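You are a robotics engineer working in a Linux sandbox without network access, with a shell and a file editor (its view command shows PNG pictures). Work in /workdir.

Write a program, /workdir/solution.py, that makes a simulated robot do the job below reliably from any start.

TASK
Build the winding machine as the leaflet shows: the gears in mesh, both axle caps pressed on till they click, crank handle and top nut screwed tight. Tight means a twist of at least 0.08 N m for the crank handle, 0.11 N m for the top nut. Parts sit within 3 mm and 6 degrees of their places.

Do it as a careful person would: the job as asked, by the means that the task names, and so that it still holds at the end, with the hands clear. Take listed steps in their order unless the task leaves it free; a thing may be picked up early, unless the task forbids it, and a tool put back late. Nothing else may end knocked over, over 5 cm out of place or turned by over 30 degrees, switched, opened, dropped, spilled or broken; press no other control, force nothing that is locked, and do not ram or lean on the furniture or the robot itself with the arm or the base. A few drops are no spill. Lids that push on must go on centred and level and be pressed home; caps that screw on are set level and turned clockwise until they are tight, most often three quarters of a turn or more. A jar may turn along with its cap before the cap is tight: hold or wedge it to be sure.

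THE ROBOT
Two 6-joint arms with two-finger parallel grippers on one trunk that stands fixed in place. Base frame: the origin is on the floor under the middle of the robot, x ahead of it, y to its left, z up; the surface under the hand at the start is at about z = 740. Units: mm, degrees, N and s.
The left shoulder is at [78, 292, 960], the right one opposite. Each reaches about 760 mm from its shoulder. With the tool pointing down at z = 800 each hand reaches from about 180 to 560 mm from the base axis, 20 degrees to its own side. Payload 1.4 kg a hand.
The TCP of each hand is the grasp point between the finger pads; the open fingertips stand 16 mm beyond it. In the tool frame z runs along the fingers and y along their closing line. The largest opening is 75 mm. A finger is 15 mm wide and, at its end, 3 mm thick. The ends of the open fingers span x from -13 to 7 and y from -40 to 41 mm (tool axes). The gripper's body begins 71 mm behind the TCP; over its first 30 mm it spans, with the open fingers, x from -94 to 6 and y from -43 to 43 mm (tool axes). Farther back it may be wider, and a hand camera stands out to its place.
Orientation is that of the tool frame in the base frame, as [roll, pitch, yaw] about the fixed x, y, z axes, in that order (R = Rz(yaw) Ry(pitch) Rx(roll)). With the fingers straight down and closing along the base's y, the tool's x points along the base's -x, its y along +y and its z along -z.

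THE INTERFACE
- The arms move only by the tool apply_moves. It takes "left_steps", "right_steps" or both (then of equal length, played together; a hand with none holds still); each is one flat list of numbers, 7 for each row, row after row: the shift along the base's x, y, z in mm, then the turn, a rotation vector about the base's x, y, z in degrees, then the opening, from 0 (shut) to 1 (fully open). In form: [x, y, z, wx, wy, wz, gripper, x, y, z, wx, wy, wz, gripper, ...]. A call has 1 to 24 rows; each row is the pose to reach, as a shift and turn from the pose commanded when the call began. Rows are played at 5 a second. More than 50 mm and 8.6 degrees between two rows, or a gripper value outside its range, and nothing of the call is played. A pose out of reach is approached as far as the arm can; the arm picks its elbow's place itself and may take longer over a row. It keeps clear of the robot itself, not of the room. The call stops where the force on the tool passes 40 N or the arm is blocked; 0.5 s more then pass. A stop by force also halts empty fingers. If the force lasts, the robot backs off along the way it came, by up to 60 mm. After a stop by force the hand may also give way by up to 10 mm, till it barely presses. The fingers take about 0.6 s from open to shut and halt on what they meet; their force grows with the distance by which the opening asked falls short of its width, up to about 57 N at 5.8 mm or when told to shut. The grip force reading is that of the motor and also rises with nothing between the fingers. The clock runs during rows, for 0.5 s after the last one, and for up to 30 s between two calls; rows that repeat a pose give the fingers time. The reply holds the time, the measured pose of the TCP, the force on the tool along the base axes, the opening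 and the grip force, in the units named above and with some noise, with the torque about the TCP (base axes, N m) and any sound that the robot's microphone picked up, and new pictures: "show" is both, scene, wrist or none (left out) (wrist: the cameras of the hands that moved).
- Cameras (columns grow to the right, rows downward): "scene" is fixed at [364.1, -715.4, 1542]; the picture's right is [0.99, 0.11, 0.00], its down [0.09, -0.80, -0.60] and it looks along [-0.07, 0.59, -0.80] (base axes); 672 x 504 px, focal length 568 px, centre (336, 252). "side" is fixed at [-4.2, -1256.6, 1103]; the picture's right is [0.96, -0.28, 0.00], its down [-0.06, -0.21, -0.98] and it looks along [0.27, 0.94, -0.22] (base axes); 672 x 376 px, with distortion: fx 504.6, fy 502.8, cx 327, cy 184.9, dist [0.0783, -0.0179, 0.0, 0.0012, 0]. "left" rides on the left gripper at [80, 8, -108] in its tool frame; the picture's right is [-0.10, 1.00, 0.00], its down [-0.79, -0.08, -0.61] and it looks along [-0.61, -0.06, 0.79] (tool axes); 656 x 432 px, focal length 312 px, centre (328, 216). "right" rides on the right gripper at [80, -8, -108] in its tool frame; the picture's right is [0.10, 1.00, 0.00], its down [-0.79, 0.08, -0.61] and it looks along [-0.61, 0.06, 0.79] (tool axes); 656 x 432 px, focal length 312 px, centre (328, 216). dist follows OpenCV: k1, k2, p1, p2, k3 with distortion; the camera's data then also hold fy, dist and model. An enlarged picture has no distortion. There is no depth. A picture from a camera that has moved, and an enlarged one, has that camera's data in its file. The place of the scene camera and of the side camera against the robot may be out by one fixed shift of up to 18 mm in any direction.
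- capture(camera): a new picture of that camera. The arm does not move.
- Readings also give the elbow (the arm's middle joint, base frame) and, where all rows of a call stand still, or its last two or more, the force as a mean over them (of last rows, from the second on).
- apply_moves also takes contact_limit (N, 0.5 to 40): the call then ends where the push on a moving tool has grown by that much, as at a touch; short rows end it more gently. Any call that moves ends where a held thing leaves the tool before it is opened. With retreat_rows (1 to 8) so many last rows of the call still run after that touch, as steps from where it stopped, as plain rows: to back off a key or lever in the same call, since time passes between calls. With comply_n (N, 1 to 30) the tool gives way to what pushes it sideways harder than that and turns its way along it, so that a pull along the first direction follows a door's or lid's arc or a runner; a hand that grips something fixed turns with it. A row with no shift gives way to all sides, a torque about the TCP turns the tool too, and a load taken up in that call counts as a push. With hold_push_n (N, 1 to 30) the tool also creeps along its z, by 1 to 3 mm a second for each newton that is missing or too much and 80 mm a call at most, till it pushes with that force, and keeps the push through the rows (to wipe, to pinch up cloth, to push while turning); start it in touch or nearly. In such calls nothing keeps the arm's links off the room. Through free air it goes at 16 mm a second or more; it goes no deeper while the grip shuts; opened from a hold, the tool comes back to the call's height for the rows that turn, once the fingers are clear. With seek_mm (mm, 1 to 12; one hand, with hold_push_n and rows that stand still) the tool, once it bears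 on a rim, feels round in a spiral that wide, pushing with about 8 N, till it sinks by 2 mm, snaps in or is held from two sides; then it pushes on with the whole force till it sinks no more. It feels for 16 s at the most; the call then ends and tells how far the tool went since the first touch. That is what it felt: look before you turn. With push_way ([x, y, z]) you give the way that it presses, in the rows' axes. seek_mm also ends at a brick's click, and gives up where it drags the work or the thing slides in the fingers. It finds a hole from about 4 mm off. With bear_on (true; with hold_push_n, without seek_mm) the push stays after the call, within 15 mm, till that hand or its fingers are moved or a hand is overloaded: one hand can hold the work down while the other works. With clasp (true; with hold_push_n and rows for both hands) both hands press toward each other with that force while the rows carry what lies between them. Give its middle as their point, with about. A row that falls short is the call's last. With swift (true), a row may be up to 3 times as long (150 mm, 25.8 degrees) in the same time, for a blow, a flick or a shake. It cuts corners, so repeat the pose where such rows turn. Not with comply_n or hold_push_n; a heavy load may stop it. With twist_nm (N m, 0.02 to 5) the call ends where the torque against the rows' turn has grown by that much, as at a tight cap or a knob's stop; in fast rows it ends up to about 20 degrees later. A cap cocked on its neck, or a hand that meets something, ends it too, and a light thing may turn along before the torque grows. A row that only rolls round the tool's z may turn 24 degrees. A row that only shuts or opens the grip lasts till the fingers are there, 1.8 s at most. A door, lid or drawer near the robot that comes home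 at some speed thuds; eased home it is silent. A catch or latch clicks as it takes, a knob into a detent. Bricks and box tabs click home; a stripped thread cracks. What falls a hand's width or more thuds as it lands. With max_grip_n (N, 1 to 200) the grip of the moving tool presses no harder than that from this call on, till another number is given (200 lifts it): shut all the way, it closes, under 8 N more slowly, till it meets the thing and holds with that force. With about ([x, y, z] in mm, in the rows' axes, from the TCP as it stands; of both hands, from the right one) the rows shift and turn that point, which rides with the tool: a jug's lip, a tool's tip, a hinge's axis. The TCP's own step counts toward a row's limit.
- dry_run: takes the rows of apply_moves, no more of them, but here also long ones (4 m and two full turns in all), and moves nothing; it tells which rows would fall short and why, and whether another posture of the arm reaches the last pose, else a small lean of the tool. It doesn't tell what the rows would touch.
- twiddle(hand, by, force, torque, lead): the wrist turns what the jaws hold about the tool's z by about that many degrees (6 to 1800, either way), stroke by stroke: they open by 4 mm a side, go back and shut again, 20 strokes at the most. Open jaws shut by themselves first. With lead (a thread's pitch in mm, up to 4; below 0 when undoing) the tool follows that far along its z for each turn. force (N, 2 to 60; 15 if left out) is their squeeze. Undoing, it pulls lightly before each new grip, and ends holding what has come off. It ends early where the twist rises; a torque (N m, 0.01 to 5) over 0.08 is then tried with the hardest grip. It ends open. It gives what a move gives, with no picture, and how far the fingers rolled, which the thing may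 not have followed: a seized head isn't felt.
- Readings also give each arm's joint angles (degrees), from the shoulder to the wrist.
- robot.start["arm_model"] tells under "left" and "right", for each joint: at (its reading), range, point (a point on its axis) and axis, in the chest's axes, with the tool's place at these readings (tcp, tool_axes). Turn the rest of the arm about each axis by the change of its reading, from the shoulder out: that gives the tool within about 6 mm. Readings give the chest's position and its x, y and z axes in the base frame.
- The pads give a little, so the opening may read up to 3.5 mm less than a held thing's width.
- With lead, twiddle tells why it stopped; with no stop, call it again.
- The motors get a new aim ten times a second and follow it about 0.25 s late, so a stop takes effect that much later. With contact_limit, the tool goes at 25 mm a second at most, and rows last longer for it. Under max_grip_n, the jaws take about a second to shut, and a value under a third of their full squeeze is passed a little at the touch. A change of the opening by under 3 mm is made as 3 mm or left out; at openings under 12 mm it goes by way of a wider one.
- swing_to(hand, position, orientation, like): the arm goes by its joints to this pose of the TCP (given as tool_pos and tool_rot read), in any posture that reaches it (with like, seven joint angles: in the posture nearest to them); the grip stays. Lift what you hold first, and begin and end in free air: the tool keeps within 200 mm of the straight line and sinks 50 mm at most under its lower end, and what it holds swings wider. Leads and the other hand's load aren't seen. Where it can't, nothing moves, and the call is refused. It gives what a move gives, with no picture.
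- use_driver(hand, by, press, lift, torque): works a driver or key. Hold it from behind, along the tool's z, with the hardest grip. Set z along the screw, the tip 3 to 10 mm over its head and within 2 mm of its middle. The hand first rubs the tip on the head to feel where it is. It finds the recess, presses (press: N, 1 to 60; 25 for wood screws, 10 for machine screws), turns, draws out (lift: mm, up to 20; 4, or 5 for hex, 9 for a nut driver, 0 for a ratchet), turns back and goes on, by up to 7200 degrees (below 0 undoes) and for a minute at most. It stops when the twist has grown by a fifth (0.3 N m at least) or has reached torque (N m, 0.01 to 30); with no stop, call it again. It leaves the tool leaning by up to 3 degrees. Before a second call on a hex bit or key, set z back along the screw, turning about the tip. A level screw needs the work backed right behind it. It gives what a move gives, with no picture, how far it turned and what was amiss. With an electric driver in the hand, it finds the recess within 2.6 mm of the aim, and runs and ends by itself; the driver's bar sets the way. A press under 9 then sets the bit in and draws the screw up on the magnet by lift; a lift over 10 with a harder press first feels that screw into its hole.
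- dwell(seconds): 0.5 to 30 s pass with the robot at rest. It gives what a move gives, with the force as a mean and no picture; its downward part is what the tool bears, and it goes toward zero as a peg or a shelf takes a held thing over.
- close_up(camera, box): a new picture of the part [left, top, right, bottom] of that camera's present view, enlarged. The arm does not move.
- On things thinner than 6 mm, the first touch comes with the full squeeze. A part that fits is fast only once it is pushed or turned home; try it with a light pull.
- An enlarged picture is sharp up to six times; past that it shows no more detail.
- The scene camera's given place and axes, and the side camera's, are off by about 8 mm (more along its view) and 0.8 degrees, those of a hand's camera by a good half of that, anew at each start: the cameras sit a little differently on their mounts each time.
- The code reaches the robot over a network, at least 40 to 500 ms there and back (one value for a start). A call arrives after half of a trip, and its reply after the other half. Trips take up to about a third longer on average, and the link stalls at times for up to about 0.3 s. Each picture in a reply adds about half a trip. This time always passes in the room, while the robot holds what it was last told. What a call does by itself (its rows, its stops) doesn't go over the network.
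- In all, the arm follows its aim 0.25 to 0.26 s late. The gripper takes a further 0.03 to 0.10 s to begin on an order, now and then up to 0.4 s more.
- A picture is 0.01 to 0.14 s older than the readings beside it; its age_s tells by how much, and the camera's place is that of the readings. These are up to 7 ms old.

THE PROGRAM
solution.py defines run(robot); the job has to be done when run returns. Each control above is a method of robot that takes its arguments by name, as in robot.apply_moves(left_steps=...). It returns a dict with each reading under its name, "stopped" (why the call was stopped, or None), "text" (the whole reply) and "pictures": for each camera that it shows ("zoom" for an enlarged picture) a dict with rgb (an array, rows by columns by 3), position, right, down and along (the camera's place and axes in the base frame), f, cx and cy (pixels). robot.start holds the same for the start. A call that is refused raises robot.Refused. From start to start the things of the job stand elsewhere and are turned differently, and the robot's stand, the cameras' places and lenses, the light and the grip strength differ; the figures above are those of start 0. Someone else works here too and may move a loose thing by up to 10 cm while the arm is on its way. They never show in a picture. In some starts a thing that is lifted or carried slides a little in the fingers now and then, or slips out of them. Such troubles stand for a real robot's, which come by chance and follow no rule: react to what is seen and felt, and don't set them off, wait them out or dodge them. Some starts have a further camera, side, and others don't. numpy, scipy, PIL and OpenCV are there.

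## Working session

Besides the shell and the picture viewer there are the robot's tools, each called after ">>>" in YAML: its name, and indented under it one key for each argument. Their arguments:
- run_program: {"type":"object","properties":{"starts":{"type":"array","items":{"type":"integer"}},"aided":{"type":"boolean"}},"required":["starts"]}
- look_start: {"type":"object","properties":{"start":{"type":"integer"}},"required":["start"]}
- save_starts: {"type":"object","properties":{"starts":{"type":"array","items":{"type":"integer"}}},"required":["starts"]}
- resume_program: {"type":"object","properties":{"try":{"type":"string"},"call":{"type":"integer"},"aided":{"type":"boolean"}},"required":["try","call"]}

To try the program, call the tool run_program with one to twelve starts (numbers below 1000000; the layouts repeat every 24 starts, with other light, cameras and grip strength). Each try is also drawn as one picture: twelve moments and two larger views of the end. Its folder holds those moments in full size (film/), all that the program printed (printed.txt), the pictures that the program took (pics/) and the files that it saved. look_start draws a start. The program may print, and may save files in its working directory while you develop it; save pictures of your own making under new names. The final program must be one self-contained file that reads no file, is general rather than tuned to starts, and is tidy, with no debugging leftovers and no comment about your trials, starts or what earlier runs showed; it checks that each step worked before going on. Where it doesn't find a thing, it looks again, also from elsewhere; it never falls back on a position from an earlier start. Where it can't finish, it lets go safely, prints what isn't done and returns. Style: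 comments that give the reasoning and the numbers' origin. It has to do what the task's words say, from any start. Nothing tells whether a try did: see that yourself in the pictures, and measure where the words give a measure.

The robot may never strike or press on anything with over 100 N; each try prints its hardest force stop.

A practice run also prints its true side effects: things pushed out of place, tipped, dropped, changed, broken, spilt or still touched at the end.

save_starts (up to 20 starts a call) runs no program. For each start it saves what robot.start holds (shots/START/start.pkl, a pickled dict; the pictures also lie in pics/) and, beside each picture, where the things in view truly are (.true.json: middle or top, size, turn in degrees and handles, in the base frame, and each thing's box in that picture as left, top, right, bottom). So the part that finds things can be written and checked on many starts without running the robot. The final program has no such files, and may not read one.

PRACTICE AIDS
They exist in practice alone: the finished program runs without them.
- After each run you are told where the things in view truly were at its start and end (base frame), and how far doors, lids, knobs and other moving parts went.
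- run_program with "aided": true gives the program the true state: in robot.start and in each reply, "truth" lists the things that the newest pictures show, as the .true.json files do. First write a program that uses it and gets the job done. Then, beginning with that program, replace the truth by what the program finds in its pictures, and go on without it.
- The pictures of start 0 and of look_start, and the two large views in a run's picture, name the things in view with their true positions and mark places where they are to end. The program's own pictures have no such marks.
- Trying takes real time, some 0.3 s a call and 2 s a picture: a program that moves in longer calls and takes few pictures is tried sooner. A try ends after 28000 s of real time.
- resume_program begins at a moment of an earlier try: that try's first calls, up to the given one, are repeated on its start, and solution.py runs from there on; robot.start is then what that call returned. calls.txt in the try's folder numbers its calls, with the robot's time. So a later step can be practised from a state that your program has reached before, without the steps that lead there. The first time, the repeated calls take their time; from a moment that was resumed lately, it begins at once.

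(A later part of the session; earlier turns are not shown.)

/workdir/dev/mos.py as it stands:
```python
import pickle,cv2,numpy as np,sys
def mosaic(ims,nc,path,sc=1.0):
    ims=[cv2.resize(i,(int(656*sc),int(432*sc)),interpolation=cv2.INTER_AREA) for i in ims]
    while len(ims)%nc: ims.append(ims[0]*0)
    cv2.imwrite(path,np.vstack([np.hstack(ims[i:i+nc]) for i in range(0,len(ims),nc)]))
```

```bash
cd /workdir/src; cat i_find.py
```

```text
from h_hands import *

# ---------------------------------------------------------------- finding things by colour and outline

# Per part: its colour, the stretch of its axis that shows this colour, and the tilts at which it can rest.
# Small tilts are those on a board's edge; near 90 it lies on its side, at 180 on its head.
LOOKS = {LARGE: ("wood", 0, 22, (0,)), IDLER: ("wood", 0, 22, (0, 10, 180)), PLATE: ("wood", 0, 16, (0,)),
         SPINDLE: ("wood", 0, 68, (0, 12, 100)), CORE: ("wood", 0, 60, (0, 12, 94, 180)),
         HANDLE: ("wood", 7.9, 60, (0, 84, 96)), GUIDE: ("wood", 15.1, 89, (0, 90)),
         CAP: ("red", 0, 14, (0, 22, 90, 180)), NUT: ("brass", 0, 17, (0, 15, 90, 180))}
CELL = 4.0
CHART = np.stack(np.meshgrid(np.arange(120, 900, CELL), np.arange(-700, 620, CELL), [TABLE + 8]), -1)[:, :, 0]


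def hull(pixels):
    return cv2.convexHull(np.asarray(pixels, np.float32))[:, 0]


def centroid(polygon):
    m = cv2.moments(polygon)
    return np.array([m["m10"], m["m01"]]) / (m["m00"] + 1e-9)


def tints(pic):
    """Logarithms of red over green, green over blue, and brightness."""
    r, g, b = np.log(cv2.GaussianBlur(pic.rgb.astype(np.float32), (0, 0), 0.8) + 4).transpose(2, 0, 1)
    return np.dstack([r - g, g - b, (r + g + b) / 3])


class Overview:
    """A whole picture, sorted into colours. Light and camera tint everything alike, so colours are told by
    how they differ from the table, which is the bluest large thing in view."""

    def __init__(self, pic, camera, mount, fingers):
        self.pic, self.camera = pic, camera
        v, u = np.mgrid[4:pic.size[1]:8, 4:pic.size[0]:8]
        rays = np.dstack([(np.dstack([u, v]) - pic.centre) / pic.f, np.ones(u.shape)]).reshape(-1, 3)
        hidden = fingers.hides(apply(mount, 300 * rays), mount[:3, 3]).reshape(u.shape)
        self.clear = cv2.resize(cv2.dilate(np.uint8(hidden), np.ones((3, 3))), tuple(pic.size), interpolation=0) == 0
        self.cells = apply(inv(camera), CHART)
        F = tints(pic)
        work = self.charted(self.clear) & (np.abs(CHART[..., :2] - [450, -40]) < [190, 520]).all(-1)
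        table = self.charted(F)[work] if work.sum() > 200 else F[self.clear]
        table = table[table[:, 2] > np.median(table[:, 2]) - 0.6]
        red, yellow, bright = (F - np.median(table[table[:, 1] < np.percentile(table[:, 1], 10) + 0.08], 0)).transpose(2, 0, 1)
        # Typical (red, yellow): light wood 0.18, 0.31; dark 0.31, 0.32; brass 0.2, 0.66; caps 0.9, 0; boards -0.36, 0.21.
        self.masks = {"red": red - yellow > 0.42, "brass": (yellow > 0.46) & (yellow - red > 0.3) & (red > 0),
                      "green": red < -0.18, "white": (bright > 0.25) & (np.abs(red) < 0.12) & (yellow < 0.17)}
        self.masks["wood"] = (red > 0.06) & (yellow > 0.15) & ~self.masks["red"]
        self.dark = (red > 0.25) & (bright < -0.35)

    def charted(self, image):
        """What the picture shows at each of the chart's cells."""
        u = np.where(self.cells[..., 2:] > 30, self.pic.pixels(self.cells), -9).astype(np.float32)
        return cv2.remap(image.astype(np.float32), u[..., 0], u[..., 1], cv2.INTER_NEAREST).astype(image.dtype)

    def outline(self, points):
        return hull(self.pic.pixels(apply(inv(self.camera), points)))

    def point(self, pixel, z):
        ray = self.camera[:3, :3] @ np.r_[(pixel - self.pic.centre) / self.pic.f, 1]
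        return self.camera[:3, 3] + ray * (z - self.camera[2, 3]) / min(ray[2], -0.05)

    def blobs(self, colour, known):
        """Outlines of the patches of this colour that lie wholly in view and belong to no known thing."""
        mask = np.uint8(self.masks[colour] & self.clear)
        for thing in known:
            for solid in thing.shape.solids:
                P = apply(thing.pose, np.vstack([p for p, _ in solid.edges(np.array([1e3, 0, 0]), 6)]))
                if solid.hole or apply(inv(self.camera), P)[:, 2].min() < 30:
                    continue
                covered = cv2.dilate(cv2.fillConvexPoly(0 * mask, np.int32(self.outline(P)), 1), np.ones((5, 5))) > 0
                if thing.shape in SLABS and solid is thing.shape.solids[0]:
                    covered &= (thing.shape is BASE and colour == "wood") & ~self.dark
                mask[covered] = 0
        mask = cv2.morphologyEx(mask, cv2.MORPH_OPEN, np.ones((3, 3)))
        rim = cv2.dilate(np.uint8(~self.clear), np.ones((3, 3)), borderValue=1) > 0
        paper = cv2.dilate(np.uint8(self.masks["white"]), np.ones((7, 7))) > 0  # the leaflet shows parts too
        for contour in cv2.findContours(mask, cv2.RETR_LIST, cv2.CHAIN_APPROX_NONE)[0]:
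            u = contour[:, 0]
            if cv2.contourArea(contour, True) < -15 and rim[u[:, 1], u[:, 0]].mean() < 0.1 and (
                    paper[u[:, 1], u[:, 0]].mean() < 0.6):
                yield hull(u + 0.6 * (u - u.mean(0)) / (np.linalg.norm(u - u.mean(0), axis=1)[:, None] + 1e-6))

    def guesses(self, blob, shape, scene):
        """For each way in which the part can rest, the pose that covers the blob best, with the overlap."""
        _, low, high, tilts = LOOKS[shape]
        body = shape.corners[(shape.corners[:, 2] >= low) & (shape.corners[:, 2] <= high)]
        middle, area = centroid(blob), cv2.contourArea(blob)
        spot = self.point(middle, TABLE + 15)
        if not 150 < spot[0] < 800 or abs(spot[1]) > 660 or np.linalg.norm(spot - self.camera[:3, 3]) > 540:
            return
        for tilt in tilts:
            tries = []
            for way in np.arange(0, 360, 360 if tilt % 180 == 0 else 15 if tilt > 45 else 60):
                T = pose(spot, rot([0, 0, way]) @ rot([0, tilt, 0]))
                for _ in range(3):
                    P = apply(T, shape.corners)
                    T = raised(T, (scene.ground(P) - P[:, 2]).max())
                    z, outline = apply(T, body)[:, 2].mean(), self.outline(apply(T, body))
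                    shift = middle - centroid(outline)
                    T = pose(self.point(middle, z) - self.point(middle - shift, z)) @ T
                shared = cv2.intersectConvexConvex(blob, np.float32(outline + shift))[0]
                tries.append((shared / (area + cv2.contourArea(outline) - shared), T))
                if tries[0][0] < 0.25:
                    break
            yield max(tries, key=lambda t: t[0])


class Chart:
    """The table from above, pieced together from overviews."""

    def __init__(self):
        self.seen, self.votes = 0, dict.fromkeys(("wood", "green", "white"), 0)

    def add(self, view):
        clear = view.charted(view.clear) * (300 / np.maximum(view.cells[..., 2], 300)) ** 4
        # Later pictures count more, since things may have been moved.
        self.seen = 0.5 * self.seen + clear
        for colour in self.votes:
            self.votes[colour] = 0.5 * self.votes[colour] + clear * (2 * view.charted(view.masks[colour]) - 1)

    def rectangle(self, colour, size, yaws, where):
        """The pose, among the cells where, of the rectangle with most of this colour in it and least around it."""
        share, best = np.float32(self.votes[colour] / (self.seen + 1e-4)), (-1, None)
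        n = int(np.hypot(*size) / 2 / CELL) + 7
        grid = np.stack(np.meshgrid(*[np.arange(-n, n + 1) * CELL] * 2, [0]), -1)[:, :, 0]
        for yaw in yaws:
            P = (grid @ rot([0, 0, yaw]))[..., :2]
            out = (np.abs(P) - np.divide(size, 2)).max(-1)
            # Of the leaflet only the foot is sought; behind that it goes on.
            inner, ring = out < 0, (out > 0) & (out < 20) & (P[..., 0] < (size[0] / 2 if colour == "white" else np.inf))
            kernel = np.float32(inner / inner.sum() - ring / ring.sum()) / 2
            score = np.where(where, cv2.filter2D(share, -1, kernel, borderType=cv2.BORDER_CONSTANT), -1)
            if score.max() > best[0]:
                best = score.max(), pose([*CHART.reshape(-1, 3)[score.argmax(), :2], TABLE], rot([0, 0, yaw]))
        return best


class Search(Hands):
    def __init__(self, robot):
        super().__init__(robot)
        self.probe = Thing(self.belief, "probe", CAP)

    def overview(self, arm, x, y, distance=400):
        self.park(self.other(arm))
        if arm.gap < 70:
            arm.grip(75)
        # A second look at the same place comes from a slightly different side.
        yaw = -25 * SIDE[arm.hand] + self.random.uniform(-25, 25)
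        if any(self.view(arm, np.array([x, y, TABLE]), mm, yaw, 0) for mm in (distance, 280)):
            return Overview(arm.picture(), arm.camera.pose, arm.camera.local, arm.fingers.shape)

    def find_slab(self, arm, slab, x, y):
        """Finds the base or a board near this place: its rectangle by colour, which end is which by edges."""
        colour, size, chart = "wood" if slab is self.base else "green", 2 * slab.shape.hi[:2], Chart()
        near = (np.linalg.norm(CHART[..., :2] - [x, y], axis=-1) < 230) & (CHART[..., 0] > 250)
        aim, slab.known = np.array([x, y]), False
        for shift in ((0, 0), (0, 0), (110, 0), (0, 0), (-80, 0), (0, 130), (0, -130)):
            view = self.overview(arm, *(aim + shift))
            if view is None:
                continue
            chart.add(view)
            score, T = chart.rectangle(colour, size, range(0, 180, 4), near)
            print('rect', slab.name, score, T[:2, 3], heading(T[:, 0]))
            centred, aim = np.linalg.norm(T[:2, 3] - aim - shift) < 120, T[:2, 3] if score > 0.3 else aim
            if score > 0.4 and centred:
                pic, tries = self.zoom(arm, apply(T, slab.shape.corners), 20), []
                for turn in (0, 180):
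                    slab.put(T @ spin(turn), spread((12, 12, 0.2), (0.05, 0.05, 4)))
                    found = self.match(arm, pic, slab)
                    fittings = fit(Shape(*slab.shape.solids[1:]), found.pose, pic, found.pose, spread(0.7, 0.2),
                                   [(slab.shape, found.pose)], (1.5, 0.8))[1]
                    tries.append((found.score + fittings, found.score, slab.local))
                print('flips', [t[:2] for t in tries])
                _, score, slab.local = max(tries, key=lambda t: t[0])
                if score > 0.55 and self.measure(arm, pic, slab):
                    return
                slab.known = False
        raise Trouble(f"the {slab.name} is not to be seen")

    def find_leaflet(self, chart):
        """The leaflet is 420 mm wide and leans back by 27 degrees; beside it there is 100 mm more room."""
        where = (CHART[..., 0] > self.base.pose[0, 3] + 100) & (np.abs(CHART[..., 1]) < 170)
        score, T = chart.rectangle("white", (50, 420), range(-6, 7, 3), where)
        print('leaflet', score, T[:2, 3], heading(T[:, 0]))
        self.leaflet = T @ pose([-25, 0, 0], rot([0, 27, 0]))

    def spot(self, arm, view):
        """Tells what each unexplained patch of a part's colour is, by its edges in an enlarged picture."""
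        loose = [t for t in self.things.values() if t.shape in LOOKS and (t.parent is None or not t.known)]
        scene = self.scene()
        for colour in ("red", "brass", "wood"):
            for blob in list(view.blobs(colour, [t for t in self.things.values() if t.known])):
                guesses = sorted(((overlap, shape, T) for shape in {t.shape for t in loose} if LOOKS[shape][0] == colour
                                  for overlap, T in view.guesses(blob, shape, scene)), key=lambda g: -g[0])[:6]
                guesses = [g for g in guesses if g[0] > max(0.55, guesses[0][0] - 0.2)]
                if all(t.known for t in loose if any(g[1] is t.shape for g in guesses)):
                    continue
                pic = self.zoom(arm, apply(guesses[0][2], guesses[0][1].corners), 10)
                score, overlap, shape, T, cov = self.identify(arm, pic, guesses)
                missing = [t for t in loose if t.shape is shape and not t.known]
                # The guide's few straight edges match many a shadow; more is asked of it.
                if missing and score > (0.62 if shape is GUIDE else 0.52) and overlap > 0.58 + 0.07 * (shape is GUIDE):
                    missing[0].put(T, cov)
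                    self.measure(arm, pic, missing[0])
                    if shape is LARGE:
                        self.find_insert(arm, pic, missing[0])

    def identify(self, arm, pic, guesses):
        """The guess that explains most edges, covers the patch, and needn't sink into the table for it."""
        tries = []
        for overlap, shape, T in guesses:
            turn = np.kron(np.eye(2), T[:3, :3])
            cov = spread((4, 4, 2.5), 0) + turn @ spread(0, (8, 8, max(shape.period / 3, 1))) @ turn.T
            self.probe.shape = shape
            self.probe.put(T, cov)
            found = self.match(arm, pic, self.probe)
            sunk = apply(T, shape.mid)[2] - apply(arm.camera.pose @ found.pose, shape.mid)[2]
            tries.append((found, overlap - (sunk / 18) ** 2, shape, T, cov))
        most = max(t[0].edges for t in tries) + 1
        print('tries', [(next(k for k, v in KIT.items() if v is t[2])[-6:], round(angle(t[3][:3, 2], UP)), round(t[0].score, 2), t[0].edges, round(t[1], 2)) for t in tries])
        found, *guess = max(tries, key=lambda t: (t[0].score - FOUND) * t[0].edges / most + t[1] / 2)
        return found.score, *guess

    def find_insert(self, arm, pic, gear):
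        """The teeth tell the large gear's turn only up to a tooth; the bright brass tells the rest."""
        ring = np.array([[CRANK, 0, 10] + rot([0, 0, a]) @ [4.3, 0, 0] for a in range(0, 360, 20)])
        T, F = inv(arm.camera.pose) @ gear.pose, tints(pic)
        u = np.float32([pic.pixels(apply(T @ spin(yaw), ring)) for yaw in YAWS])
        brass = np.median(cv2.remap(F[..., 1] - F[..., 0] + 0.3 * F[..., 2], u[..., 0], u[..., 1], cv2.INTER_LINEAR), 1)
        print('insert', np.sort(brass - np.median(brass))[-3:])
        gear.local = gear.local @ spin(YAWS[brass.argmax()])
        return brass.max() - np.median(brass) > 0.2

    def calibrate(self, arm):
        """Views of the base from several sides show how far the arm's readings are off."""
        self.park(self.other(arm))
        for yaw, lean in ((-30, 5), (10, 20), (-70, 5), (-40, 35)):
            if self.view(arm, apply(self.base.pose, [0, 0, 40]), 330, yaw * SIDE[arm.hand], lean):
                if not self.look(arm, self.base, SHOVED):
                    self.find_slab(arm, self.base, *self.base.pose[:2, 3])

    def survey(self):
        for arm in self.arms.values():
            arm.sync()
            arm.grip(75)
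            self.measure(arm, arm.picture(), arm.fingers)
        self.find_slab(self.arms["right"], self.base, 420, -20)
        chart = Chart()
        for arm in self.arms["right"], self.arms["left"]:
            self.calibrate(arm)
            x, y = self.base.pose[:2, 3]
            self.find_slab(arm, self.things[arm.hand + " board"], x + 20, y / 2 + 320 * SIDE[arm.hand])
        self.things["yarn guide"].put(self.things["left board"].pose @ HOLDER, spread((1.5, 1.5, 1), (1, 1, 3)))
        self.confirm(self.things["yarn guide"])
        for arm in self.arms.values():
            board = self.things[arm.hand + " board"].mid
            for dx, dy in ((-80, 0), (100, 40), (200, -240)):
                view = self.overview(arm, board[0] + dx, board[1] + dy * SIDE[arm.hand])
                if view:
                    chart.add(view)
                    self.spot(arm, view)
        self.find_leaflet(chart)
        for part in self.things.values():
            if not part.known:
                self.find(part)

    def nearer(self, y):
        return min((a for a in self.arms.values() if not a.held), key=lambda a: -y * SIDE[a.hand])

    def confirm(self, part):
        """Forgets where a loose part is, unless a close look shows it there."""
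        arm, score = self.nearer(part.mid[1]), 0
        self.park(self.other(arm))
        if self.view(arm, part.mid, 280, -25 * SIDE[arm.hand], 0, [t for t in self.things.values() if t.known and t is not part]):
            part.loosen(NUDGED / 4)
            pic = self.zoom(arm, apply(part.pose, part.shape.corners), 12)
            score = self.match(arm, pic, part).score
        part.known = score > 0.55 and self.measure(arm, pic, part)
        return part.known

    def find(self, part):
        """Looks for a part all over the table, first where it was last."""
        if part.known and self.confirm(part):
            return
        x, y = self.base.pose[:2, 3]
        spots = [(x + dx, y / 2 + dy, 400) for dx in (-110, 40, 190) for dy in (-450, -270, -90, 90, 270, 450)]
        last = part.mid[:2] if part.local[:3, 3].any() else np.array([x, y + (-330 if part.shape in (LARGE, IDLER, SPINDLE, CAP, HANDLE) else 330)])
        spots.sort(key=lambda s: np.linalg.norm(s[:2] - last))
        for x, y, distance in [(*last, 300)] + spots + [(x + 60, y + 70, 280) for x, y, _ in spots]:
            arm = self.nearer(y)
            view = self.overview(arm, x, y, distance)
            if view:
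                self.spot(arm, view)
            if part.known:
                return
        raise Trouble(f"the {part.name} is not to be seen")
```

```bash
cd /workdir/src; cat j_carry.py
```

```text
from i_find import *

# ---------------------------------------------------------------- getting a part into the right grasp

LEANS = (0, 10, -10, 20, -15, 30, -20, 40, 25, 35, -30, -40, 45, 50, -50)
ABOVE_ALL = TABLE + 175  # the finished machine stands 158 mm high


class Seat:
    """Where a part goes, and what the hand needs there: room at these rises over it, and at the turns in
    window (steps of YAWS). turned(yaw) is the cost of seating the part at that yaw. A seat on a gear turns
    with that carrier."""

    def __init__(self, place, rises, turned=np.zeros_like, window=(0,), carrier=None):
        self.place, self.rises, self.turned, self.window, self.carrier = place, rises, turned, window, carrier

    def __call__(self):
        return self.place()


@functools.cache
def hand_skin(gap):
    """Points on the hand's surface: 2 mm apart near the fingertips, 10 mm farther back."""
    fine = np.mgrid[-45:9:2, -gap / 2 - 11:gap / 2 + 11:1.5, -20:17:2].reshape(3, -1).T
    coarse = np.mgrid[-100:110:10, -60:61:10, -200:-19:10].reshape(3, -1).T
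    return np.vstack([P[(hand_distance(P, gap) < 0.3) & (hand_distance(P, gap) > -depth)]
                      for P, depth in ((fine, 1.2), (coarse, 10))])


def backed(T, mm):
    return T @ pose([0, 0, -mm])


class Carry(Search):
    wary = False  # set once a step has gone wrong

    def plan(self, part, seat, where):
        """Cost, arm, grasp and width for taking the part from this pose so that the same grasp can seat it."""
        scene, best, limit = self.scene(part), None, np.inf
        turns = seat.turned(wrap(YAWS[None] - YAWS[:, None]))
        for lean in LEANS:
            for rank, grip in enumerate(GRIPS[part.shape]):
                for arm in self.arms.values():
                    take = grasp_options(scene, arm, part.shape, where, grip, lean, (0, 15, 35))
                    put = grasp_options(scene, arm, part.shape, seat(), grip, lean, seat.rises)
                    fixed = turns + (lean / 22) ** 2 + 2 * rank
                    limit, n = cheapest(
                        fixed + take.rough[:, None] + 1.5 * put.bound(seat.window),
                        lambda n: fixed.flat[n] + take.cost(n // 36) + 1.5 * put.worst(n % 36, seat.window), limit)
                    if n is not None:
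                        best = arm, inv(where) @ take.Ts[n // 36], grip[1]
        return limit, best

    def pickups(self, arm, part, grips, skews=(0,)):
        """Those of these (grasps, width) with which the arm can lift the part as it lies: cost, grasp, width.
        Fingers that close at a skew turn a lying part until it is square to them."""
        scene, found = self.scene(part), []
        for (G, width), skew in itertools.product(grips, skews):
            Ts, gap = part.pose @ G @ pose(PAD), opening(G[0] @ pose(R=rot([skew, 0, 0])), width)
            Ts[:, :3, :3] = rot([0, 0, skew]) @ Ts[:, :3, :3]
            Ts = scene.lifted(Ts[(Ts[:, 2, 2] < -0.3) & (askew(Ts) < 3)] @ pose(-PAD), gap)
            options = Options(scene, arm, Ts, gap, (0, 15, 35), 2 * askew(Ts) + 8 * (1 + Ts[:, 2, 2]) + (skew / 15) ** 2)
            found += [(options.cost(i), inv(part.pose) @ Ts[i], width) for i in np.argsort(options.rough)[:40]]
        return sorted((f for f in found if np.isfinite(f[0])), key=lambda f: f[0])

    def any_grasp(self, part):
        """The easiest way to pick the part up in order to put it elsewhere: arm, grasp and width."""
        shape, tilt, found = part.shape, angle(part.pose[:3, 2], UP), []
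        for arm in self.arms.values():
            if tilt < 45:
                ways = self.pickups(arm, part, [(G[fits], grip[1]) for grip in GRIPS[shape] for lean in LEANS
                                                for G, fits in [grasps(shape, grip, lean)] if fits.any()])
            else:
                ways = self.pickups(arm, part, [(holds(shape, hold), hold[1]) for hold in HOLDS.get(shape, ())],
                                    (0, 20, -20, 35, -35) if tilt < 135 else (0,))
                ways += self.pickups(arm, part, [lengthwise(shape)] * (shape in (HANDLE, CORE, CAP, NUT)))
            found += [(cost, arm, G, width) for cost, G, width in ways]
        return min(found, key=lambda f: f[0], default=(0,))[1:]

    def relay(self, part, seat):
        """Arm, grasp and width for taking the part so that the other hand can take it over and seat it."""
        best, limit = None, np.inf
        for arm in self.arms.values():
            offers = list(self.receptions(self.other(arm), part, seat))
            grips = [(holds(part.shape, hold), hold[1]) for hold in HOLDS.get(part.shape, ())] * bool(offers)
            tried = []
            for cost, G, width in self.pickups(arm, part, grips):
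                # Grasps that differ only by a turn about a round part's axis pass it on alike.
                kind = G[2].round(1).tolist() + [round(heading(G[:3, 1])) % 180] * bool(part.shape.period)
                if cost < limit and kind not in tried:
                    tried.append(kind)
                    cost += self.meeting(arm, inv(G), width - 2.5, offers)[0]
                    if cost < limit:
                        limit, best = cost, (arm, G, width)
        return best

    def receptions(self, arm, part, seat):
        """The grasps with which this arm could seat the part, with their costs and widths."""
        scene, turns = self.scene(part), seat.turned(wrap(YAWS[None] - YAWS[:, None]))
        for rank, grip in enumerate(GRIPS[part.shape]):
            for lean in LEANS[:10]:
                put = grasp_options(scene, arm, part.shape, seat(), grip, lean, seat.rises)
                costs = (turns + [put.worst(j, seat.window) for j in range(36)]).min(1) + (lean / 22) ** 2 + 2 * rank
                for G, fits, cost in zip(*grasps(part.shape, grip, lean), costs):
                    if fits and np.isfinite(cost):
                        yield cost, G, grip[1]

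    def meeting(self, giver, local, gap, offers):
        """Cost, the giver's pose, and the other hand's grasp and width for passing on a part held like this."""
        taker, scene = self.other(giver), self.scene()
        skin, ranked = apply(inv(local), hand_skin(round(gap) + 2)), []
        for cost, G, width in offers:
            P = apply(inv(G), skin)
            room = min(hand_distance(P, width).min(), hand_distance(P + [0, 0, 15], width + OPEN).min())
            if room > 0.5:
                ranked.append((cost + (max(6 - room, 0) / 1.2) ** 2, G, width))
        random, best, limit = np.random.default_rng(0), None, np.inf
        Ts = np.tile(np.eye(4), (20000, 1, 1))
        Ts[:, :3, :3] = Rotation.random(len(Ts), random_state=random).as_matrix()
        Ts[:, :3, 3] = random.uniform([300, -120, ABOVE_ALL + 10], [460, 120, ABOVE_ALL + 130], (len(Ts), 3))
        Ts = Ts[(leeway(giver.solve(Ts)) > 12) & (Ts[:, 1, 2] * SIDE[giver.hand] < 0.1)]
        gives = Options(scene, giver, Ts, 75, (-30,))
        for cost, G, width in sorted(ranked, key=lambda r: r[0])[:24]:
            near, far = (Options(scene, taker, backed(Ts @ local @ G, mm), 75, (-30,)) for mm in (0, 100))

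            def total(i):
                # Of the skeletons, the forearms and wrists must keep apart; the hands were tested above.
                a, b = (skeleton(arm.hand, arm.solve(T)) for arm, T in ((giver, Ts[i]), (taker, near.Ts[i])))
                room = min(np.linalg.norm(p[:8, None] - q, axis=2).min() for p, q in ((a, b), (b, a)))
                return cost + gives.cost(i) + near.cost(i) + far.cost(i) if room > 125 else np.inf

            limit, i = cheapest(cost + gives.rough + near.rough + far.rough, total, limit)
            if i is not None:
                best = Ts[i], G, width
        return limit, best

    def hand_over(self, giver, T, G, width):
        part, taker = giver.held, self.other(giver)
        self.go(giver, T)
        self.see(giver, part, SLID)
        taker.grip(width + OPEN + 6)
        self.go(taker, backed(part.pose @ G, 100))
        for mm in (40, 16, 0, 0):
            if mm or np.linalg.norm(gap6(part.pose @ G, taker.pose, PAD)[:3]) > 1.2:
                taker.line(backed(part.pose @ G, mm), 5 + mm / 3, PAD)
                self.see(taker, part, SLID)
        self.clasp(taker, part, width)
        giver.grip(giver.gap + OPEN + 6)
        giver.held = None
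        giver.line(backed(giver.pose, 25), 8, free=False)
        taker.line(backed(taker.pose, 70), 20)
        self.see(taker, part, SLID)
        self.park(giver)

    def resting(self, arm):
        """Tool poses that put the held part on a free, level spot toward the middle, the best first;
        upright if it can stand and the grasp allows."""
        part, scene = arm.held, self.scene()
        spots = np.mgrid[-160:121:20, -440:441:20, 0:1].reshape(3, -1).T + self.base.pose[:3, 3]
        ring = np.array([rot([0, 0, a])[:, 0] for a in range(0, 360, 30)])
        ground = scene.ground(spots[:, None] + ring * (part.shape.radius + 8))
        spots[:, 2] = ground[:, 0]
        room = np.linalg.norm(spots[:, None, :2] - scene.points[::4, :2], axis=2).min(1) - part.shape.radius
        reach = np.hypot(spots[:, 0] - 60, np.abs(spots[:, 1]) + 300)
        costs = (np.maximum(reach - 420, 0) / 50) ** 2 + (np.maximum(60 - room, 0) / 15) ** 2
        costs += (np.maximum(290 - spots[:, 0], 0) / 25) ** 2
        costs[(np.ptp(ground, axis=1) > 0) | (ground[:, 0] > TABLE + 10) | (room < 15)] = np.inf
        chosen, axis, level = np.argsort(costs)[:60:2], part.local[:3, 2], tool([0, 0, 0])[:3, :3]
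        across = unit(UP - axis * axis[2])
        # A handle that is held by its top is put on its tip, at a slant, and topples from there.
        downs = [-axis] * (part.shape is not HANDLE) + [across] * (part.shape in HOLDS)
        for down in downs + [axis] * (part.shape is not HANDLE) + [unit(across - axis * k) for k in (0.6, 1, 2)]:
            R = tip_onto(level @ down, -UP) @ level
            P = apply(pose(R=R) @ part.local, part.shape.corners)
            rest = pose(-np.r_[P.mean(0)[:2], P[:, 2].min()], R)
            Ts = np.array([pose(spots[i]) @ spin(yaw) @ rest for i in chosen for yaw in YAWS[::3]])
            options = Options(scene, arm, Ts, min(arm.gap + OPEN, 75), (0, 40), np.repeat(costs[chosen], 12))
            found = sorted((options.cost(i), i) for i in np.argsort(options.rough)[:40])
            if np.isfinite(found[0][0]):
                return [Ts[i] for cost, i in found if np.isfinite(cost)]
        raise Trouble(f"there is no free spot for the {part.name}")

    def set_down(self, arm, seat):
        """Puts the held part down, if it can be where one grasp will take it to its seat."""
        part, spots = arm.held, self.resting(arm)
        T = next((T for T in spots if self.plan(part, seat, T @ part.local)[0] < 15), spots[0])
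        self.go(arm, raised(T, 40))
        self.see(arm, part, SLID)
        T = min(self.resting(arm), key=lambda S: np.linalg.norm(gap6(S, T)))
        self.go(arm, raised(T, 25))
        arm.line(arm.dipped(T, -5, PAD), about=PAD)
        arm.dip(gap6(arm.pose, T, PAD)[2] + 1.5, PAD)
        self.let_go(arm, None)
        arm.rise(60)

    def obtain(self, part, seat):
        """Gets the part into a grasp that can seat it. One that lies or stands on its head is passed from
        hand to hand; one that no single grasp serves is first moved to an easier spot."""
        for _ in range(6):
            if part.parent is None:
                self.find(part)
            if not part.shape.period and angle(part.pose[:3, 2], UP) > 3:
                # A round part's own yaw is free: chosen so that one of YAWS closes the fingers level.
                part.local = part.local @ spin(heading(part.pose[2, :3]))
            direct = self.plan(part, seat, part.pose)[1]
            relay = not direct and angle(part.pose[:3, 2], UP) > 45 and self.relay(part, seat)
            plan = direct or relay or self.any_grasp(part)
            if not plan:
                raise Trouble(f"no hand can take the {part.name}")
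            arm = plan[0]
            if not self.take(arm, part, *plan[1:]):
                continue
            if direct:
                return arm
            meeting = relay and self.meeting(arm, part.local, arm.gap, self.receptions(self.other(arm), part, seat))[1]
            if meeting:
                self.hand_over(arm, *meeting)
                return self.other(arm)
            self.set_down(arm, seat)
        raise Trouble(f"no grasp suits the {part.name}")

    def bring(self, arm, seat, height):
        """Takes the held part to this height over its seat, checking from above that the base is still there."""
        for _ in range(3):
            Ts = np.array([seat() @ spin(yaw) @ inv(arm.held.local) for yaw in YAWS])
            T = Options(self.scene(), arm, Ts, arm.gap + OPEN, seat.rises).best(seat.window, seat.turned(wrap(YAWS)))[1]
            if T is None:
                break
            heights = [z for z in np.arange(height, ABOVE_ALL - seat()[2, 3], 10) if leeway(arm.solve(raised(T, z))) > 8]
            self.go(arm, raised(T, max(heights, default=height)))
            self.see(arm, arm.held, SLID)
            # A camera that leans far sees little of the base, and mistakes distance for a sideways shift.
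            if seat.carrier or self.wary or angle(T[:3, 2], -UP) > 28:
                self.watch(arm, apply(seat(), [0, 0, height - 20]), seat.carrier or self.base)
            eye = self.other(arm) if self.other(arm).watching else arm
            if self.look(eye, self.base, SHOVED):
                if heights:
                    self.go(arm, raised(self.fitted(arm, seat(), 0, T), height))
                return T
            self.find_slab(self.other(arm), self.base, *self.base.pose[:2, 3])
            self.park(self.other(arm))
        raise Trouble(f"the {arm.held.name} can't be brought to its place in this grasp")
```

```bash
cd /workdir/src; cat k_job.py l_run.py
```

```text
from j_carry import *

# ---------------------------------------------------------------- the leaflet's steps

TEETH = {SPINDLE: 12, IDLER: 16, LARGE: 36}
WASHER = DECK + 2  # the gears rest on washers
HOME = 2.0  # a part seen no higher than this over its seat is home; the task allows 3 mm
TURNED = spread((2, 2, 1), 0.2)  # how far a stroke may shift what it turns


def quarters(yaw):
    return np.where(yaw % 90, np.inf, 0)


class Steps(Carry):
    def on_base(self, x, z):
        return lambda: self.base.pose @ pose([x, 0, z])

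    def on_spindle(self, z):
        return lambda: self.things["spindle gear"].pose @ pose([0, 0, z])

    def meshing(self, shape, x, mate):
        """The seat that is turned so that a tooth faces a gap of the mate, which lies toward -x."""
        def place():
            yaw = heading((inv(self.base.pose) @ mate.pose)[:3, 0])
            return self.on_base(x, WASHER)() @ spin(180 - (TEETH[mate.shape] * yaw + 180) / TEETH[shape])

        def awkward(yaw):
            """The crank's insert should end up well away from the spindle and within a hand's easy reach."""
            turn = np.radians(yaw)[..., None]
            P = apply(place(), CRANK * (np.cos(turn) * [1, 0, 0] + np.sin(turn) * [0, 1, 0]))
            stack = np.linalg.norm(P - self.on_base(TALL_X, WASHER)()[:3, 3], axis=-1)
            reach = np.hypot(P[..., 0] - 60, np.abs(P[..., 1]) - 300)
            return sum((np.maximum(excess, 0) / 15) ** 2 for excess in (145 - stack, reach - 440, 320 - P[..., 0]))

        return Seat(place, (0, 20, 50), awkward if shape is LARGE else np.zeros_like, (-1, 0, 1))

    # -- parts that slide on; the heights are those of the openings over each seat

    def put_spindle(self, arm, seat):
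        there = self.bring(arm, seat, 145)
        self.enter(arm, seat, 127.5, 6.5, near=there)
        self.ease(arm, seat, 118)
        self.lower(arm, seat, 4)
        self.leave(arm, seat, 85)

    def put_gear(self, arm, seat):
        part, pitch = arm.held, 360 / TEETH[arm.held.shape]
        mate = self.things["idler gear" if part.shape is LARGE else "spindle gear"]
        self.bring(arm, seat, 52)
        self.check(arm, seat(), False)
        self.enter(arm, seat, 31.5, 6.5, pitch)
        self.ease(arm, seat, 22)
        for miss in (0, 0.3, -0.3):
            def turned():
                return seat() @ spin(miss * pitch)

            self.lower(arm, turned, 13, pitch, pace=3)
            self.look(arm, mate, spread(0.1, (0.3, 0.3, 4)))
            arm.trim(raised(self.fitted(arm, turned(), pitch, guided=True), 12), part.local[:3, 3], 0.3, rolling=True)
            if self.lower(arm, turned, 0, pitch, pace=3) < 6:
                break
        self.leave(arm, seat, 40)

    def put_plate(self, arm, seat):
        self.bring(arm, seat, 105)
        self.check(arm, seat(), False)
        self.enter(arm, seat, 27.4, 7, 90)
        self.lower(arm, seat, 5, 90, pace=4)
        self.leave(arm, seat, 85)

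    def read_recess(self, arm):
        """Shows the core's underside to the other hand's camera, to see how its square recess is turned."""
        part, other, s = arm.held, self.other(arm), SIDE[arm.hand]
        Ts = np.array([pose([x, 70 * s, 1020], rot([-50 * s, 0, 0])) @ spin(yaw) @ inv(part.local)
                       for x in (340, 300, 380) for yaw in YAWS])
        self.go(arm, Options(self.scene(), arm, Ts, arm.gap).best()[1])
        self.see(arm, part, SLID)
        self.view(other, part.pose[:3, 3], 215, 85 * s, 65)
        pic, tries = self.zoom(other, apply(part.pose, CORE.corners), 15), []
        self.measure(other, pic, part, SLID)
        local = part.local
        for yaw in range(0, 90, 8):
            part.put(local @ spin(yaw), spread(0.5, 4), arm)
            tries.append((self.match(other, pic, part).score, part.local))
        print('recess', np.round([t[0] for t in tries], 2))
        part.local = max(tries, key=lambda t: t[0])[1]
        if not self.measure(other, pic, part):
            raise Trouble("the core's recess is not to be seen")
        self.park(other)

    def put_core(self, arm, seat):
        self.read_recess(arm)
        self.bring(arm, Seat(seat, seat.rises, quarters, carrier=seat.carrier), 88)
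        self.check(arm, seat(), False)
        self.enter(arm, seat, 71.2, 12, 90)
        self.enter(arm, seat, 11.4, 6, 90)
        self.lower(arm, seat, 0, 90, pace=3)
        self.leave(arm, seat, 45)

    def put_guide(self, arm, seat):
        self.bring(arm, seat, 35)
        self.check(arm, seat(), False)
        self.enter(arm, seat, 15, 7, 180)
        # Where the hand reaches across the spindle, it lets the guide slide the rest of the way.
        if self.scene().distance(self.fitted(arm, seat(), 180), arm.gap + OPEN) > 3:
            self.lower(arm, seat, -1, 180, pace=3)
        self.leave(arm, seat, 50)

    # -- caps

    def hover(self, arm, seat, height):
        arm.line(raised(self.fitted(arm, seat()), height), about=PAD)
        self.check(arm, seat(), False)

    def snap(self, arm, point):
        """Presses ever harder, short of the robot's 40 N stop, and tells whether a click was heard."""
        q = arm.q
        with contextlib.suppress(Stopped):
            for newtons in (10, 18, 24, 31):
                if not arm.clicked:
                    arm.push(q, point, newtons)
                    print('push', newtons, arm.reply[arm.hand + '_force'], arm.clicked)
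        arm.sync(q)
        return arm.clicked

    def put_cap(self, arm, seat):
        part, arm.clicked = arm.held, False
        self.bring(arm, seat, 35)
        self.hover(arm, seat, 18)
        self.ease(arm, seat, 8.5, guided=False)
        arm.dip(self.offset(part, seat())[2] + 1, part.local[:3, 3])
        arm.grip(0)
        # A leaning hand would need its weak wrist for the push.
        if arm.clicked or angle(arm.pose[:3, 2], -UP) < 28 and self.snap(arm, part.local[:3, 3]):
            self.fast.add(part)
        self.leave(arm, seat, 35)

    def press_cap(self, part, seat):
        """A cap that slid in the fingers before it clicked is pressed home with their shut tips."""
        tip, scene, found = np.array([1.0, 0, 15]), self.scene(part), []
        Ts = np.array([tool(apply(part.pose, [0, 0, 13.6]), yaw, lean) @ pose(-tip) for yaw in YAWS for lean in (0, 12, 24)])
        for arm in self.arms.values():
            found.append((*Options(scene, arm, Ts, 0, (-3, 35), np.tile([0, 1, 3], 36)).best(), arm))
        _, T, arm = min(found, key=lambda f: f[0])
        if T is None:
            raise Trouble(f"no hand has room to press the {part.name}")
        T, arm.clicked = inv(part.pose) @ T, False
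        self.park(self.other(arm))
        self.go(arm, raised(part.pose @ T, 35))
        self.see_base(arm, part.mid)
        arm.grip(0)
        arm.line(arm.dipped(part.pose @ T, -4, tip), 7, tip)
        arm.trim(part.pose @ T, tip, 0.7)
        arm.dip(gap6(arm.pose, part.pose @ T, tip)[2] + 1.5, tip)
        clicked = self.snap(arm, tip)
        arm.rise(35)
        arm.grip(45)
        if self.height(arm, part, seat, 0, 8) < 0.5 or clicked:
            self.fast.add(part)

    # -- threads

    def lifts(self, arm):
        """A light pull: tells whether the held part comes up with it."""
        low = arm.pose[2, 3]
        arm.line(raised(arm.pose, 7), 3, free=False)
        print('rose', arm.pose[2, 3] - low)
        if arm.pose[2, 3] - low > 3.5:
            return True
        arm.line(raised(arm.pose, low - arm.pose[2, 3]), 3, free=False)
        return False

    def start_thread(self, arm, seat, height):
        """Sets the held part on its thread and turns it until a light pull no longer lifts it."""
        part = arm.held
        for _ in range(4):
            self.hover(arm, seat, height + 9)
            goal = raised(self.fitted(arm, seat()), height)
            arm.line(arm.dipped(goal, -3, part.local[:3, 3]), 3, part.local[:3, 3])
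            self.check(arm, seat(), False)
            arm.trim(raised(self.fitted(arm, seat()), height), part.local[:3, 3], 0.22)
            arm.dip(self.offset(part, seat())[2] - height + 4, part.local[:3, 3])
            self.check(arm, seat())
            start = raised(self.fitted(arm, seat()), self.offset(part, seat())[2] - 3)
            arm.turn(seat(), inv(seat()) @ start, 0, -40, free=False, relax=False)
            if not self.lifts(arm):
                self.check(arm, seat())
                self.leave(arm, seat, 35)
                return
            arm.rise(10)
            arm.turn(seat(), inv(seat()) @ arm.pose, 0, 40)
        raise Trouble(f"the {part.name} does not take its thread")

    def put_nut(self, arm, seat):
        self.bring(arm, seat, 40)
        self.start_thread(arm, seat, 10.5)

    def see_gear(self, gear):
        """The gears may have turned since they were put on."""
        past = [self.things[name] for name in ("yarn plate", "winding core")] * (gear.shape is LARGE)
        for arm in sorted(self.arms.values(), key=lambda a: -gear.mid[1] * SIDE[a.hand]):
            self.park(self.other(arm))
            if self.view(arm, gear.mid, 260, -30 * SIDE[arm.hand], 0, past):
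                self.see(arm, self.base, SHOVED)
                gear.loosen(spread(0, (0, 0, gear.shape.period / 3)))
                pic = self.zoom(arm, apply(gear.pose, gear.shape.corners))
                if self.measure(arm, pic, gear) and (gear.shape is not LARGE or self.find_insert(arm, pic, gear)):
                    return
        raise Trouble(f"the turn of the {gear.name} is not to be seen")

    def put_handle(self, arm, seat):
        self.bring(arm, seat, 40)
        self.start_thread(arm, seat, 8)

    def surround(self, part):
        """Puts an open hand at the start of the best clockwise stroke that has room; gives arm, grasp and degrees."""
        part.local = pose(part.local[:3, 3])
        scene, grip, best = self.scene(part), GRIPS[part.shape][0], (0,)
        for lean in (0, 15, -15, 25, 35, -30):
            for arm in self.arms.values():
                options = grasp_options(scene, arm, part.shape, part.pose, grip, lean, (-6, 5, 35))
                for i, n in ((i, n) for i in range(36) for n in range(4, 17, 2)):
                    worth = n * (1 - abs(lean) / 70)
                    if worth > best[0]:
                        worth /= 1 + options.worst(i, range(-n, 1)) / 12
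                    if worth > best[0]:
                        best = worth, arm, inv(part.pose) @ options.Ts[i], 10 * n
        if not best[0]:
            raise Trouble(f"no hand has room to turn the {part.name}")
        _, arm, G, span = best
        print('stroke', arm.hand, span, angle(G[:3, 2], -UP))
        self.park(self.other(arm))
        arm.grip(grip[1] + OPEN + 6)
        self.go(arm, raised(part.pose @ G, 35))
        self.see_base(arm, part.mid)
        self.see(arm, part, 9 * TURNED)
        arm.line(raised(part.pose @ G, 12), about=PAD)
        self.see(arm, part, TURNED)
        arm.line(part.pose @ G, 5, PAD)
        return arm, G, span

    def tighten_nut(self, part, seat):
        """The nut runs 6.5 turns of 1 mm. Once it is home the pads slip on it, and squeezing with 35 N they
        slip at about 0.27 N m, over twice what is asked. So it is tight when further strokes don't lower it."""
        arm, G, span = self.surround(part)
        heights, back = [], int(np.ceil(400 / span))
        while self.turned[part] < 12 * 360:
            part.loosen(spread((0, 0, 0.8), 0))
            self.base.loosen(spread((0.5, 0.5, 0), (0, 0, 0.3)))
            self.see(arm, part, TURNED)
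            heights.append(self.offset(part, seat())[2])
            print('turned', self.turned[part], f'{heights[-1]:.2f}', arm.reply[arm.hand + '_wrist_torque'])
            if (self.turned[part] > 7.5 * 360 and heights[-1] < HOME and len(heights) > back
                    and heights[-1 - back] - heights[-1] < 0.5):
                self.fast.add(part)
                break
            axis = pose(part.pose[:3, 3], self.base.pose[:3, :3])
            arm.grip(0, 35)
            arm.turn(axis, G, 0, -span, free=False)
            self.turned[part] += span
            arm.grip(arm.gap + OPEN + 2)
            arm.turn(axis, G, -span, 0)
        arm.rise(35)

    def tighten_handle(self, part, seat):
        """The handle runs about four turns. Once it is home it takes the gear along, which drags the hand
        sideways; the arm resists 10 mm of that with about 4 N, which on the crank's 38 mm is 0.15 N m.
        Turning in short steps stops the hand before it is dragged much farther."""
        gear, planned = self.things["large gear"], None
        while part not in self.fast and self.turned[part] < 9 * 360:
            if planned is None:
                (arm, G, span), planned = self.surround(part), part.mid
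            part.loosen(spread(1, 0))
            self.see(arm, part, TURNED)
            axis, out = pose(part.pose[:3, 3], self.base.pose[:3, :3]), []
            clockwise = unit(np.cross(part.mid - gear.mid, UP))
            arm.grip(0, 40)
            for end in range(20, span + 1, 20):
                arm.turn(axis, G, 20 - end, -end, free=False, relax=False)
                self.turned[part] += 20
                drag = (apply(arm.pose, PAD) - part.mid) * [1, 1, 0]
                out.append(f"{drag @ clockwise:.1f}/{np.linalg.norm(drag):.0f}:{arm.reply[arm.hand + '_wrist_torque'][2]:.2f}")
                if drag @ clockwise > 10 or np.linalg.norm(drag) > 14:
                    if self.turned[part] > 2.5 * 360:
                        self.fast.add(part)
                    break
            print('turned', self.turned[part], f'{part.local[2, 3]:.1f}', *out)
            arm.send([arm.command(arm.q)])
            arm.grip(arm.gap + OPEN + 2)
            part.local = inv(self.base.pose) @ pose(drag) @ part.pose
            if end < span or part in self.fast or np.linalg.norm((part.mid - planned)[:2]) > 5:
                arm.rise(45)
                planned = None
            else:
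                arm.turn(pose(drag) @ axis, G, -span, 0)
from k_job import *

# ---------------------------------------------------------------- the whole job, and what to do when a step fails


class Job(Steps):
    def __init__(self, robot):
        super().__init__(robot)
        self.fast, self.turned = set(), collections.Counter()
        spindle, idler, large = (self.things[name + " gear"] for name in ("spindle", "idler", "large"))
        screwing = dict(window=(0, -2, -4))
        # In the leaflet's order: part, seat, how it is put there, and how it is made fast.
        self.steps = [
            ("spindle gear", Seat(self.on_base(TALL_X, WASHER), (5, 40, 80, 145)), self.put_spindle, None),
            ("idler gear", self.meshing(IDLER, IDLER_X, spindle), self.put_gear, None),
            ("large gear", self.meshing(LARGE, LARGE_X, idler), self.put_gear, None),
            ("first cap", Seat(self.on_base(IDLER_X, DECK + 24.5), (0, 15, 35)), self.put_cap, self.press_cap),
            ("second cap", Seat(self.on_base(LARGE_X, DECK + 24.5), (0, 15, 35)), self.put_cap, self.press_cap),
            ("yarn plate", Seat(self.on_spindle(40.3), (6, 40, 105), quarters, carrier=spindle), self.put_plate, None),
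            ("winding core", Seat(self.on_spindle(56.3), (0, 40, 88), window=(-5, -2, 0, 2, 5), carrier=spindle), self.put_core, None),
            ("top nut", Seat(self.on_base(TALL_X, DECK + 118), (5, 20, 40), **screwing), self.put_nut, self.tighten_nut),
            ("crank handle", Seat(lambda: pose(apply(large.pose, [CRANK, 0, 2]), self.base.pose[:3, :3]), (4, 20, 40),
                                  carrier=large, **screwing), self.put_handle, self.tighten_handle),
            ("yarn guide", Seat(self.on_base(SOCKET_X, DECK - 15), (7, 20, 35),
                                lambda yaw: np.where(yaw % 180, np.inf, 0)), self.put_guide, None)]

    def holder(self):
        return next((arm for arm in self.arms.values() if arm.held), None)

    def free_hands(self, seat):
        """Gets both hands out of whatever they touch. A part that is fast is left on, a loose one lifted off."""
        for arm in self.arms.values():
            part, arm.watching = arm.held, None
            arm.sync()
            if part and part.parent is not arm:
                arm.held = None
            elif part and arm.gap < 8:
                part.hand_to(None, spread(0, 0))
                arm.held, part.known = None, False
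        for arm in sorted(self.arms.values(), key=lambda a: a.held is not None):
            part = arm.held
            if part and self.engaged(part) > 0 and not self.lifts(arm):
                self.leave(arm, seat, 40)
            elif part:
                arm.rise(self.engaged(part) + 30)
            else:
                arm.grip(min(max(arm.gap, 30) + OPEN, 75))
                arm.line(backed(arm.pose, 12), 6, free=False) if arm.pose[2, 2] > -0.5 else None
                arm.rise(np.clip(ABOVE_ALL - arm.pose[2, 3], 10, 80))

    def recover(self, part, seat, regrip):
        self.free_hands(seat)
        holder = self.holder()
        if holder and not any(self.look(holder, part, doubt) for doubt in (SLID, 9 * SLID)):
            regrip = True
        arm = self.other(holder) if holder else self.arms["left" if self.base.mid[1] > 0 else "right"]
        self.find_slab(arm, self.base, *self.base.pose[:2, 3])
        if holder:
            self.park(arm)
            if regrip:
                self.set_down(holder, seat)
        elif part.parent is self.base:
            self.view(arm, part.mid, 260)
            try:
                self.height(arm, part, seat, heading((inv(seat()) @ part.pose)[:3, 0]), self.offset(part, seat())[2] + 4)
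            except Lost:
                part.hand_to(None, spread(0, 0))
                part.known = False

    def build(self, name, seat, put, fasten):
        part = self.things[name]

        def placed():
            return part.parent is self.base and (fasten or self.offset(part, seat())[2] < HOME)

        for attempt in range(6):
            try:
                self.wary = attempt > 0
                if attempt:
                    self.recover(part, seat, attempt % 2 == 0)
                if seat.carrier and not placed() and not self.holder():
                    self.see_gear(seat.carrier)
                if not placed():
                    put(self.holder() or self.obtain(part, seat), seat)
                if fasten and part not in self.fast:
                    fasten(part, seat)
                if placed() and (not fasten or part in self.fast):
                    return
                print(f"The {name} is not home yet.")
            except (Trouble, self.robot.Refused) as trouble:
                print(f"At the {name}: {trouble}.")
        raise Trouble(f"the {name} could not be fitted")
```

```bash
cd /workdir; grep -n -B6 -A3 "^recess" runs/040_start3/log.txt | cut -c1-200; grep -n -B5 -A3 "^recess" runs/040_start0/log.txt | head -30| cut -c1-200; cat m.py; ls runs/040_start3 | head -20; ls runs/040_start3/pics | wc -l
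```

```text
319-   503 l ing core f772 sc 0.63 0.63 d [-0.8 -0.2  0.2  0.  -0.1  0. ] 0.5s
320- 505 clasp left winding core 33.0 -> 
321-   508 l ing core f762 sc 0.62 0.62 d [-0.2  0.5  0.1 -0.1 -0.2 -0.5] 0.4s
322- 508 take left winding core 33.0 -> 1.00
323-   510 l ing core f790 sc 0.65 0.65 d [-0.  0.  0.  0. -0. -0.] 0.4s
324-   513 r ing core f1107 sc 0.41 0.45 d [0. 0. 0. 0. 0. 0.] FAILED
325:recess [0.44 0.44 0.51 0.52 0.52 0.52 0.51 0.51 0.43 0.42 0.44 0.43]
326-   513 r ing core f1107 sc 0.52 d [-1.6  1.8 -1.3 -1.3 -1.3 -4.1] 0.2s
327-   517 l ing core f777 sc 0.48 0.63 d [ 0.2 -1.  -1.4  2.9 -0.3 -0.2] 0.4s
328-   519 r base     f538 sc 0.79 0.80 d [-0.7 -0.5 -0.7  0.1 -0.1 -0. ] 0.8s
273- 439 clasp right winding core 33.0 -> 
274-   442 r ing core f770 sc 0.62 0.62 d [ 0.   0.9 -0.1 -0.   0.1  0.2] 0.4s
275- 442 take right winding core 33.0 -> 1.00
276-   444 r ing core f798 sc 0.64 0.64 d [ 0.   0.  -0.  -0.   0.   0.1] 0.4s
277-   445 l ing core f1870 sc 0.00 0.00 d [0. 0. 0. 0. 0. 0.] FAILED
278:recess [0. 0. 0. 0. 0. 0. 0. 0. 0. 0. 0. 0.]
279-   445 l ing core f1870 sc 0.00 d [0. 0. 0. 0. 0. 0.] FAILED
280-TROUBLE 445 the core's recess is not to be seen ['build:84', 'put_core:93', 'read_recess:89']
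281-At the winding core: the core's recess is not to be seen.
--
283-rect base 0.67483574 [408. -24.] 140.0
284-flips [(0.852305206745839, 0.5528296132399413), (0.8021441248922003, 0.5144217333451706)]
285-   456 l base     f493 sc 0.55 d [ -2.5  -8.4 -15.   -0.1   0.6  -0.3] 1.2s
286-   459 r ing core f798 sc 0.62 0.62 d [ 0. -0.  0. -0.  0.  0.] 0.4s
287-   460 l ing core f1870 sc 0.00 0.00 d [0. 0. 0. 0. 0. 0.] FAILED
288:recess [0. 0. 0. 0. 0. 0. 0. 0. 0. 0. 0. 0.]
289-   460 l ing core f1870 sc 0.00 d [0. 0. 0. 0. 0. 0.] FAILED
290-TROUBLE 460 the core's recess is not to be seen ['build:84', 'put_core:93', 'read_recess:89']
291-At the winding core: the core's recess is not to be seen.
--
306- 499 clasp right winding core 33.0 -> 
307-   502 r ing core f787 sc 0.63 0.63 d [ 0.1  0.2 -0.3 -0.1  0.1  0.2] 0.4s
308- 502 take right winding core 33.0 -> 1.00
309-   504 r ing core f812 sc 0.64 0.63 d [-0.  0. -0.  0. -0. -0.] 0.4s
310-   505 l ing core f1870 sc 0.00 0.00 d [0. 0. 0. 0. 0. 0.] FAILED
311:recess [0. 0. 0. 0. 0. 0. 0. 0. 0. 0. 0. 0.]
312-   505 l ing core f1870 sc 0.00 d [0. 0. 0. 0. 0. 0.] FAILED
313-TROUBLE 505 the core's recess is not to be seen ['build:84', 'put_core:93', 'read_recess:89']
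314-At the winding core: the core's recess is not to be seen.
--
import sys,glob,cv2,numpy as np;sys.path.insert(0,'/workdir/dev')
from mos import mosaic
r,s=sys.argv[1].split('_')
d=f'/workdir/runs/{int(r):03d}_start{s}'
fs=[f for n in sys.argv[2:] for f in sorted(glob.glob(f'{d}/d{int(n):04d}*.jpg'))[-1:]]
ims=[cv2.imread(f) for f in fs];g=min(2.2,110/np.mean([i.mean() for i in ims]))
mosaic([np.clip(i*max(g,1),0,255).astype('uint8') for i in ims],min(3,len(fs)) if len(fs)!=4 else 2,'/workdir/v/m.jpg',.75 if len(fs)>4 else .9)
calls.txt
cp1153.pkl
cp1200.pkl
cp186.pkl
cp257.pkl
cp311.pkl
cp372.pkl
cp434.pkl
cp487.pkl
cp559.pkl
cp743.pkl
cp76.pkl
d0003gers.jpg
d0006gers.jpg
d0009over.jpg
d0010base.jpg
d0012base.jpg
d0014base.jpg
d0016base.jpg
d0018base.jpg
794
```

```bash
cd /workdir; cat > /tmp/t1.py <<'E'
import pickle,cv2,numpy as np
L=pickle.load(open('/workdir/runs/040_start3/log.pkl','rb'))
e=[x for x in L if x['n']==513][-1]
im=cv2.imdecode(e['jpg'],1)[...,::-1]
d=cv2.imread('/workdir/runs/040_start3/d0513core.jpg')
cv2.imwrite('/workdir/v/m.jpg',np.hstack([im,d]))
print(e['T'])
E
python3 /tmp/t1.py
```

```text
[[ 9.96234093e-01  5.75754605e-02  6.48282274e-02 -8.54499024e-01]
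 [-7.17677056e-02  9.67130075e-01  2.43944286e-01 -6.13030096e+01]
 [-4.86521237e-02 -2.47678188e-01  9.67620011e-01  1.99808679e+02]
 [ 0.00000000e+00  0.00000000e+00  0.00000000e+00  1.00000000e+00]]
```

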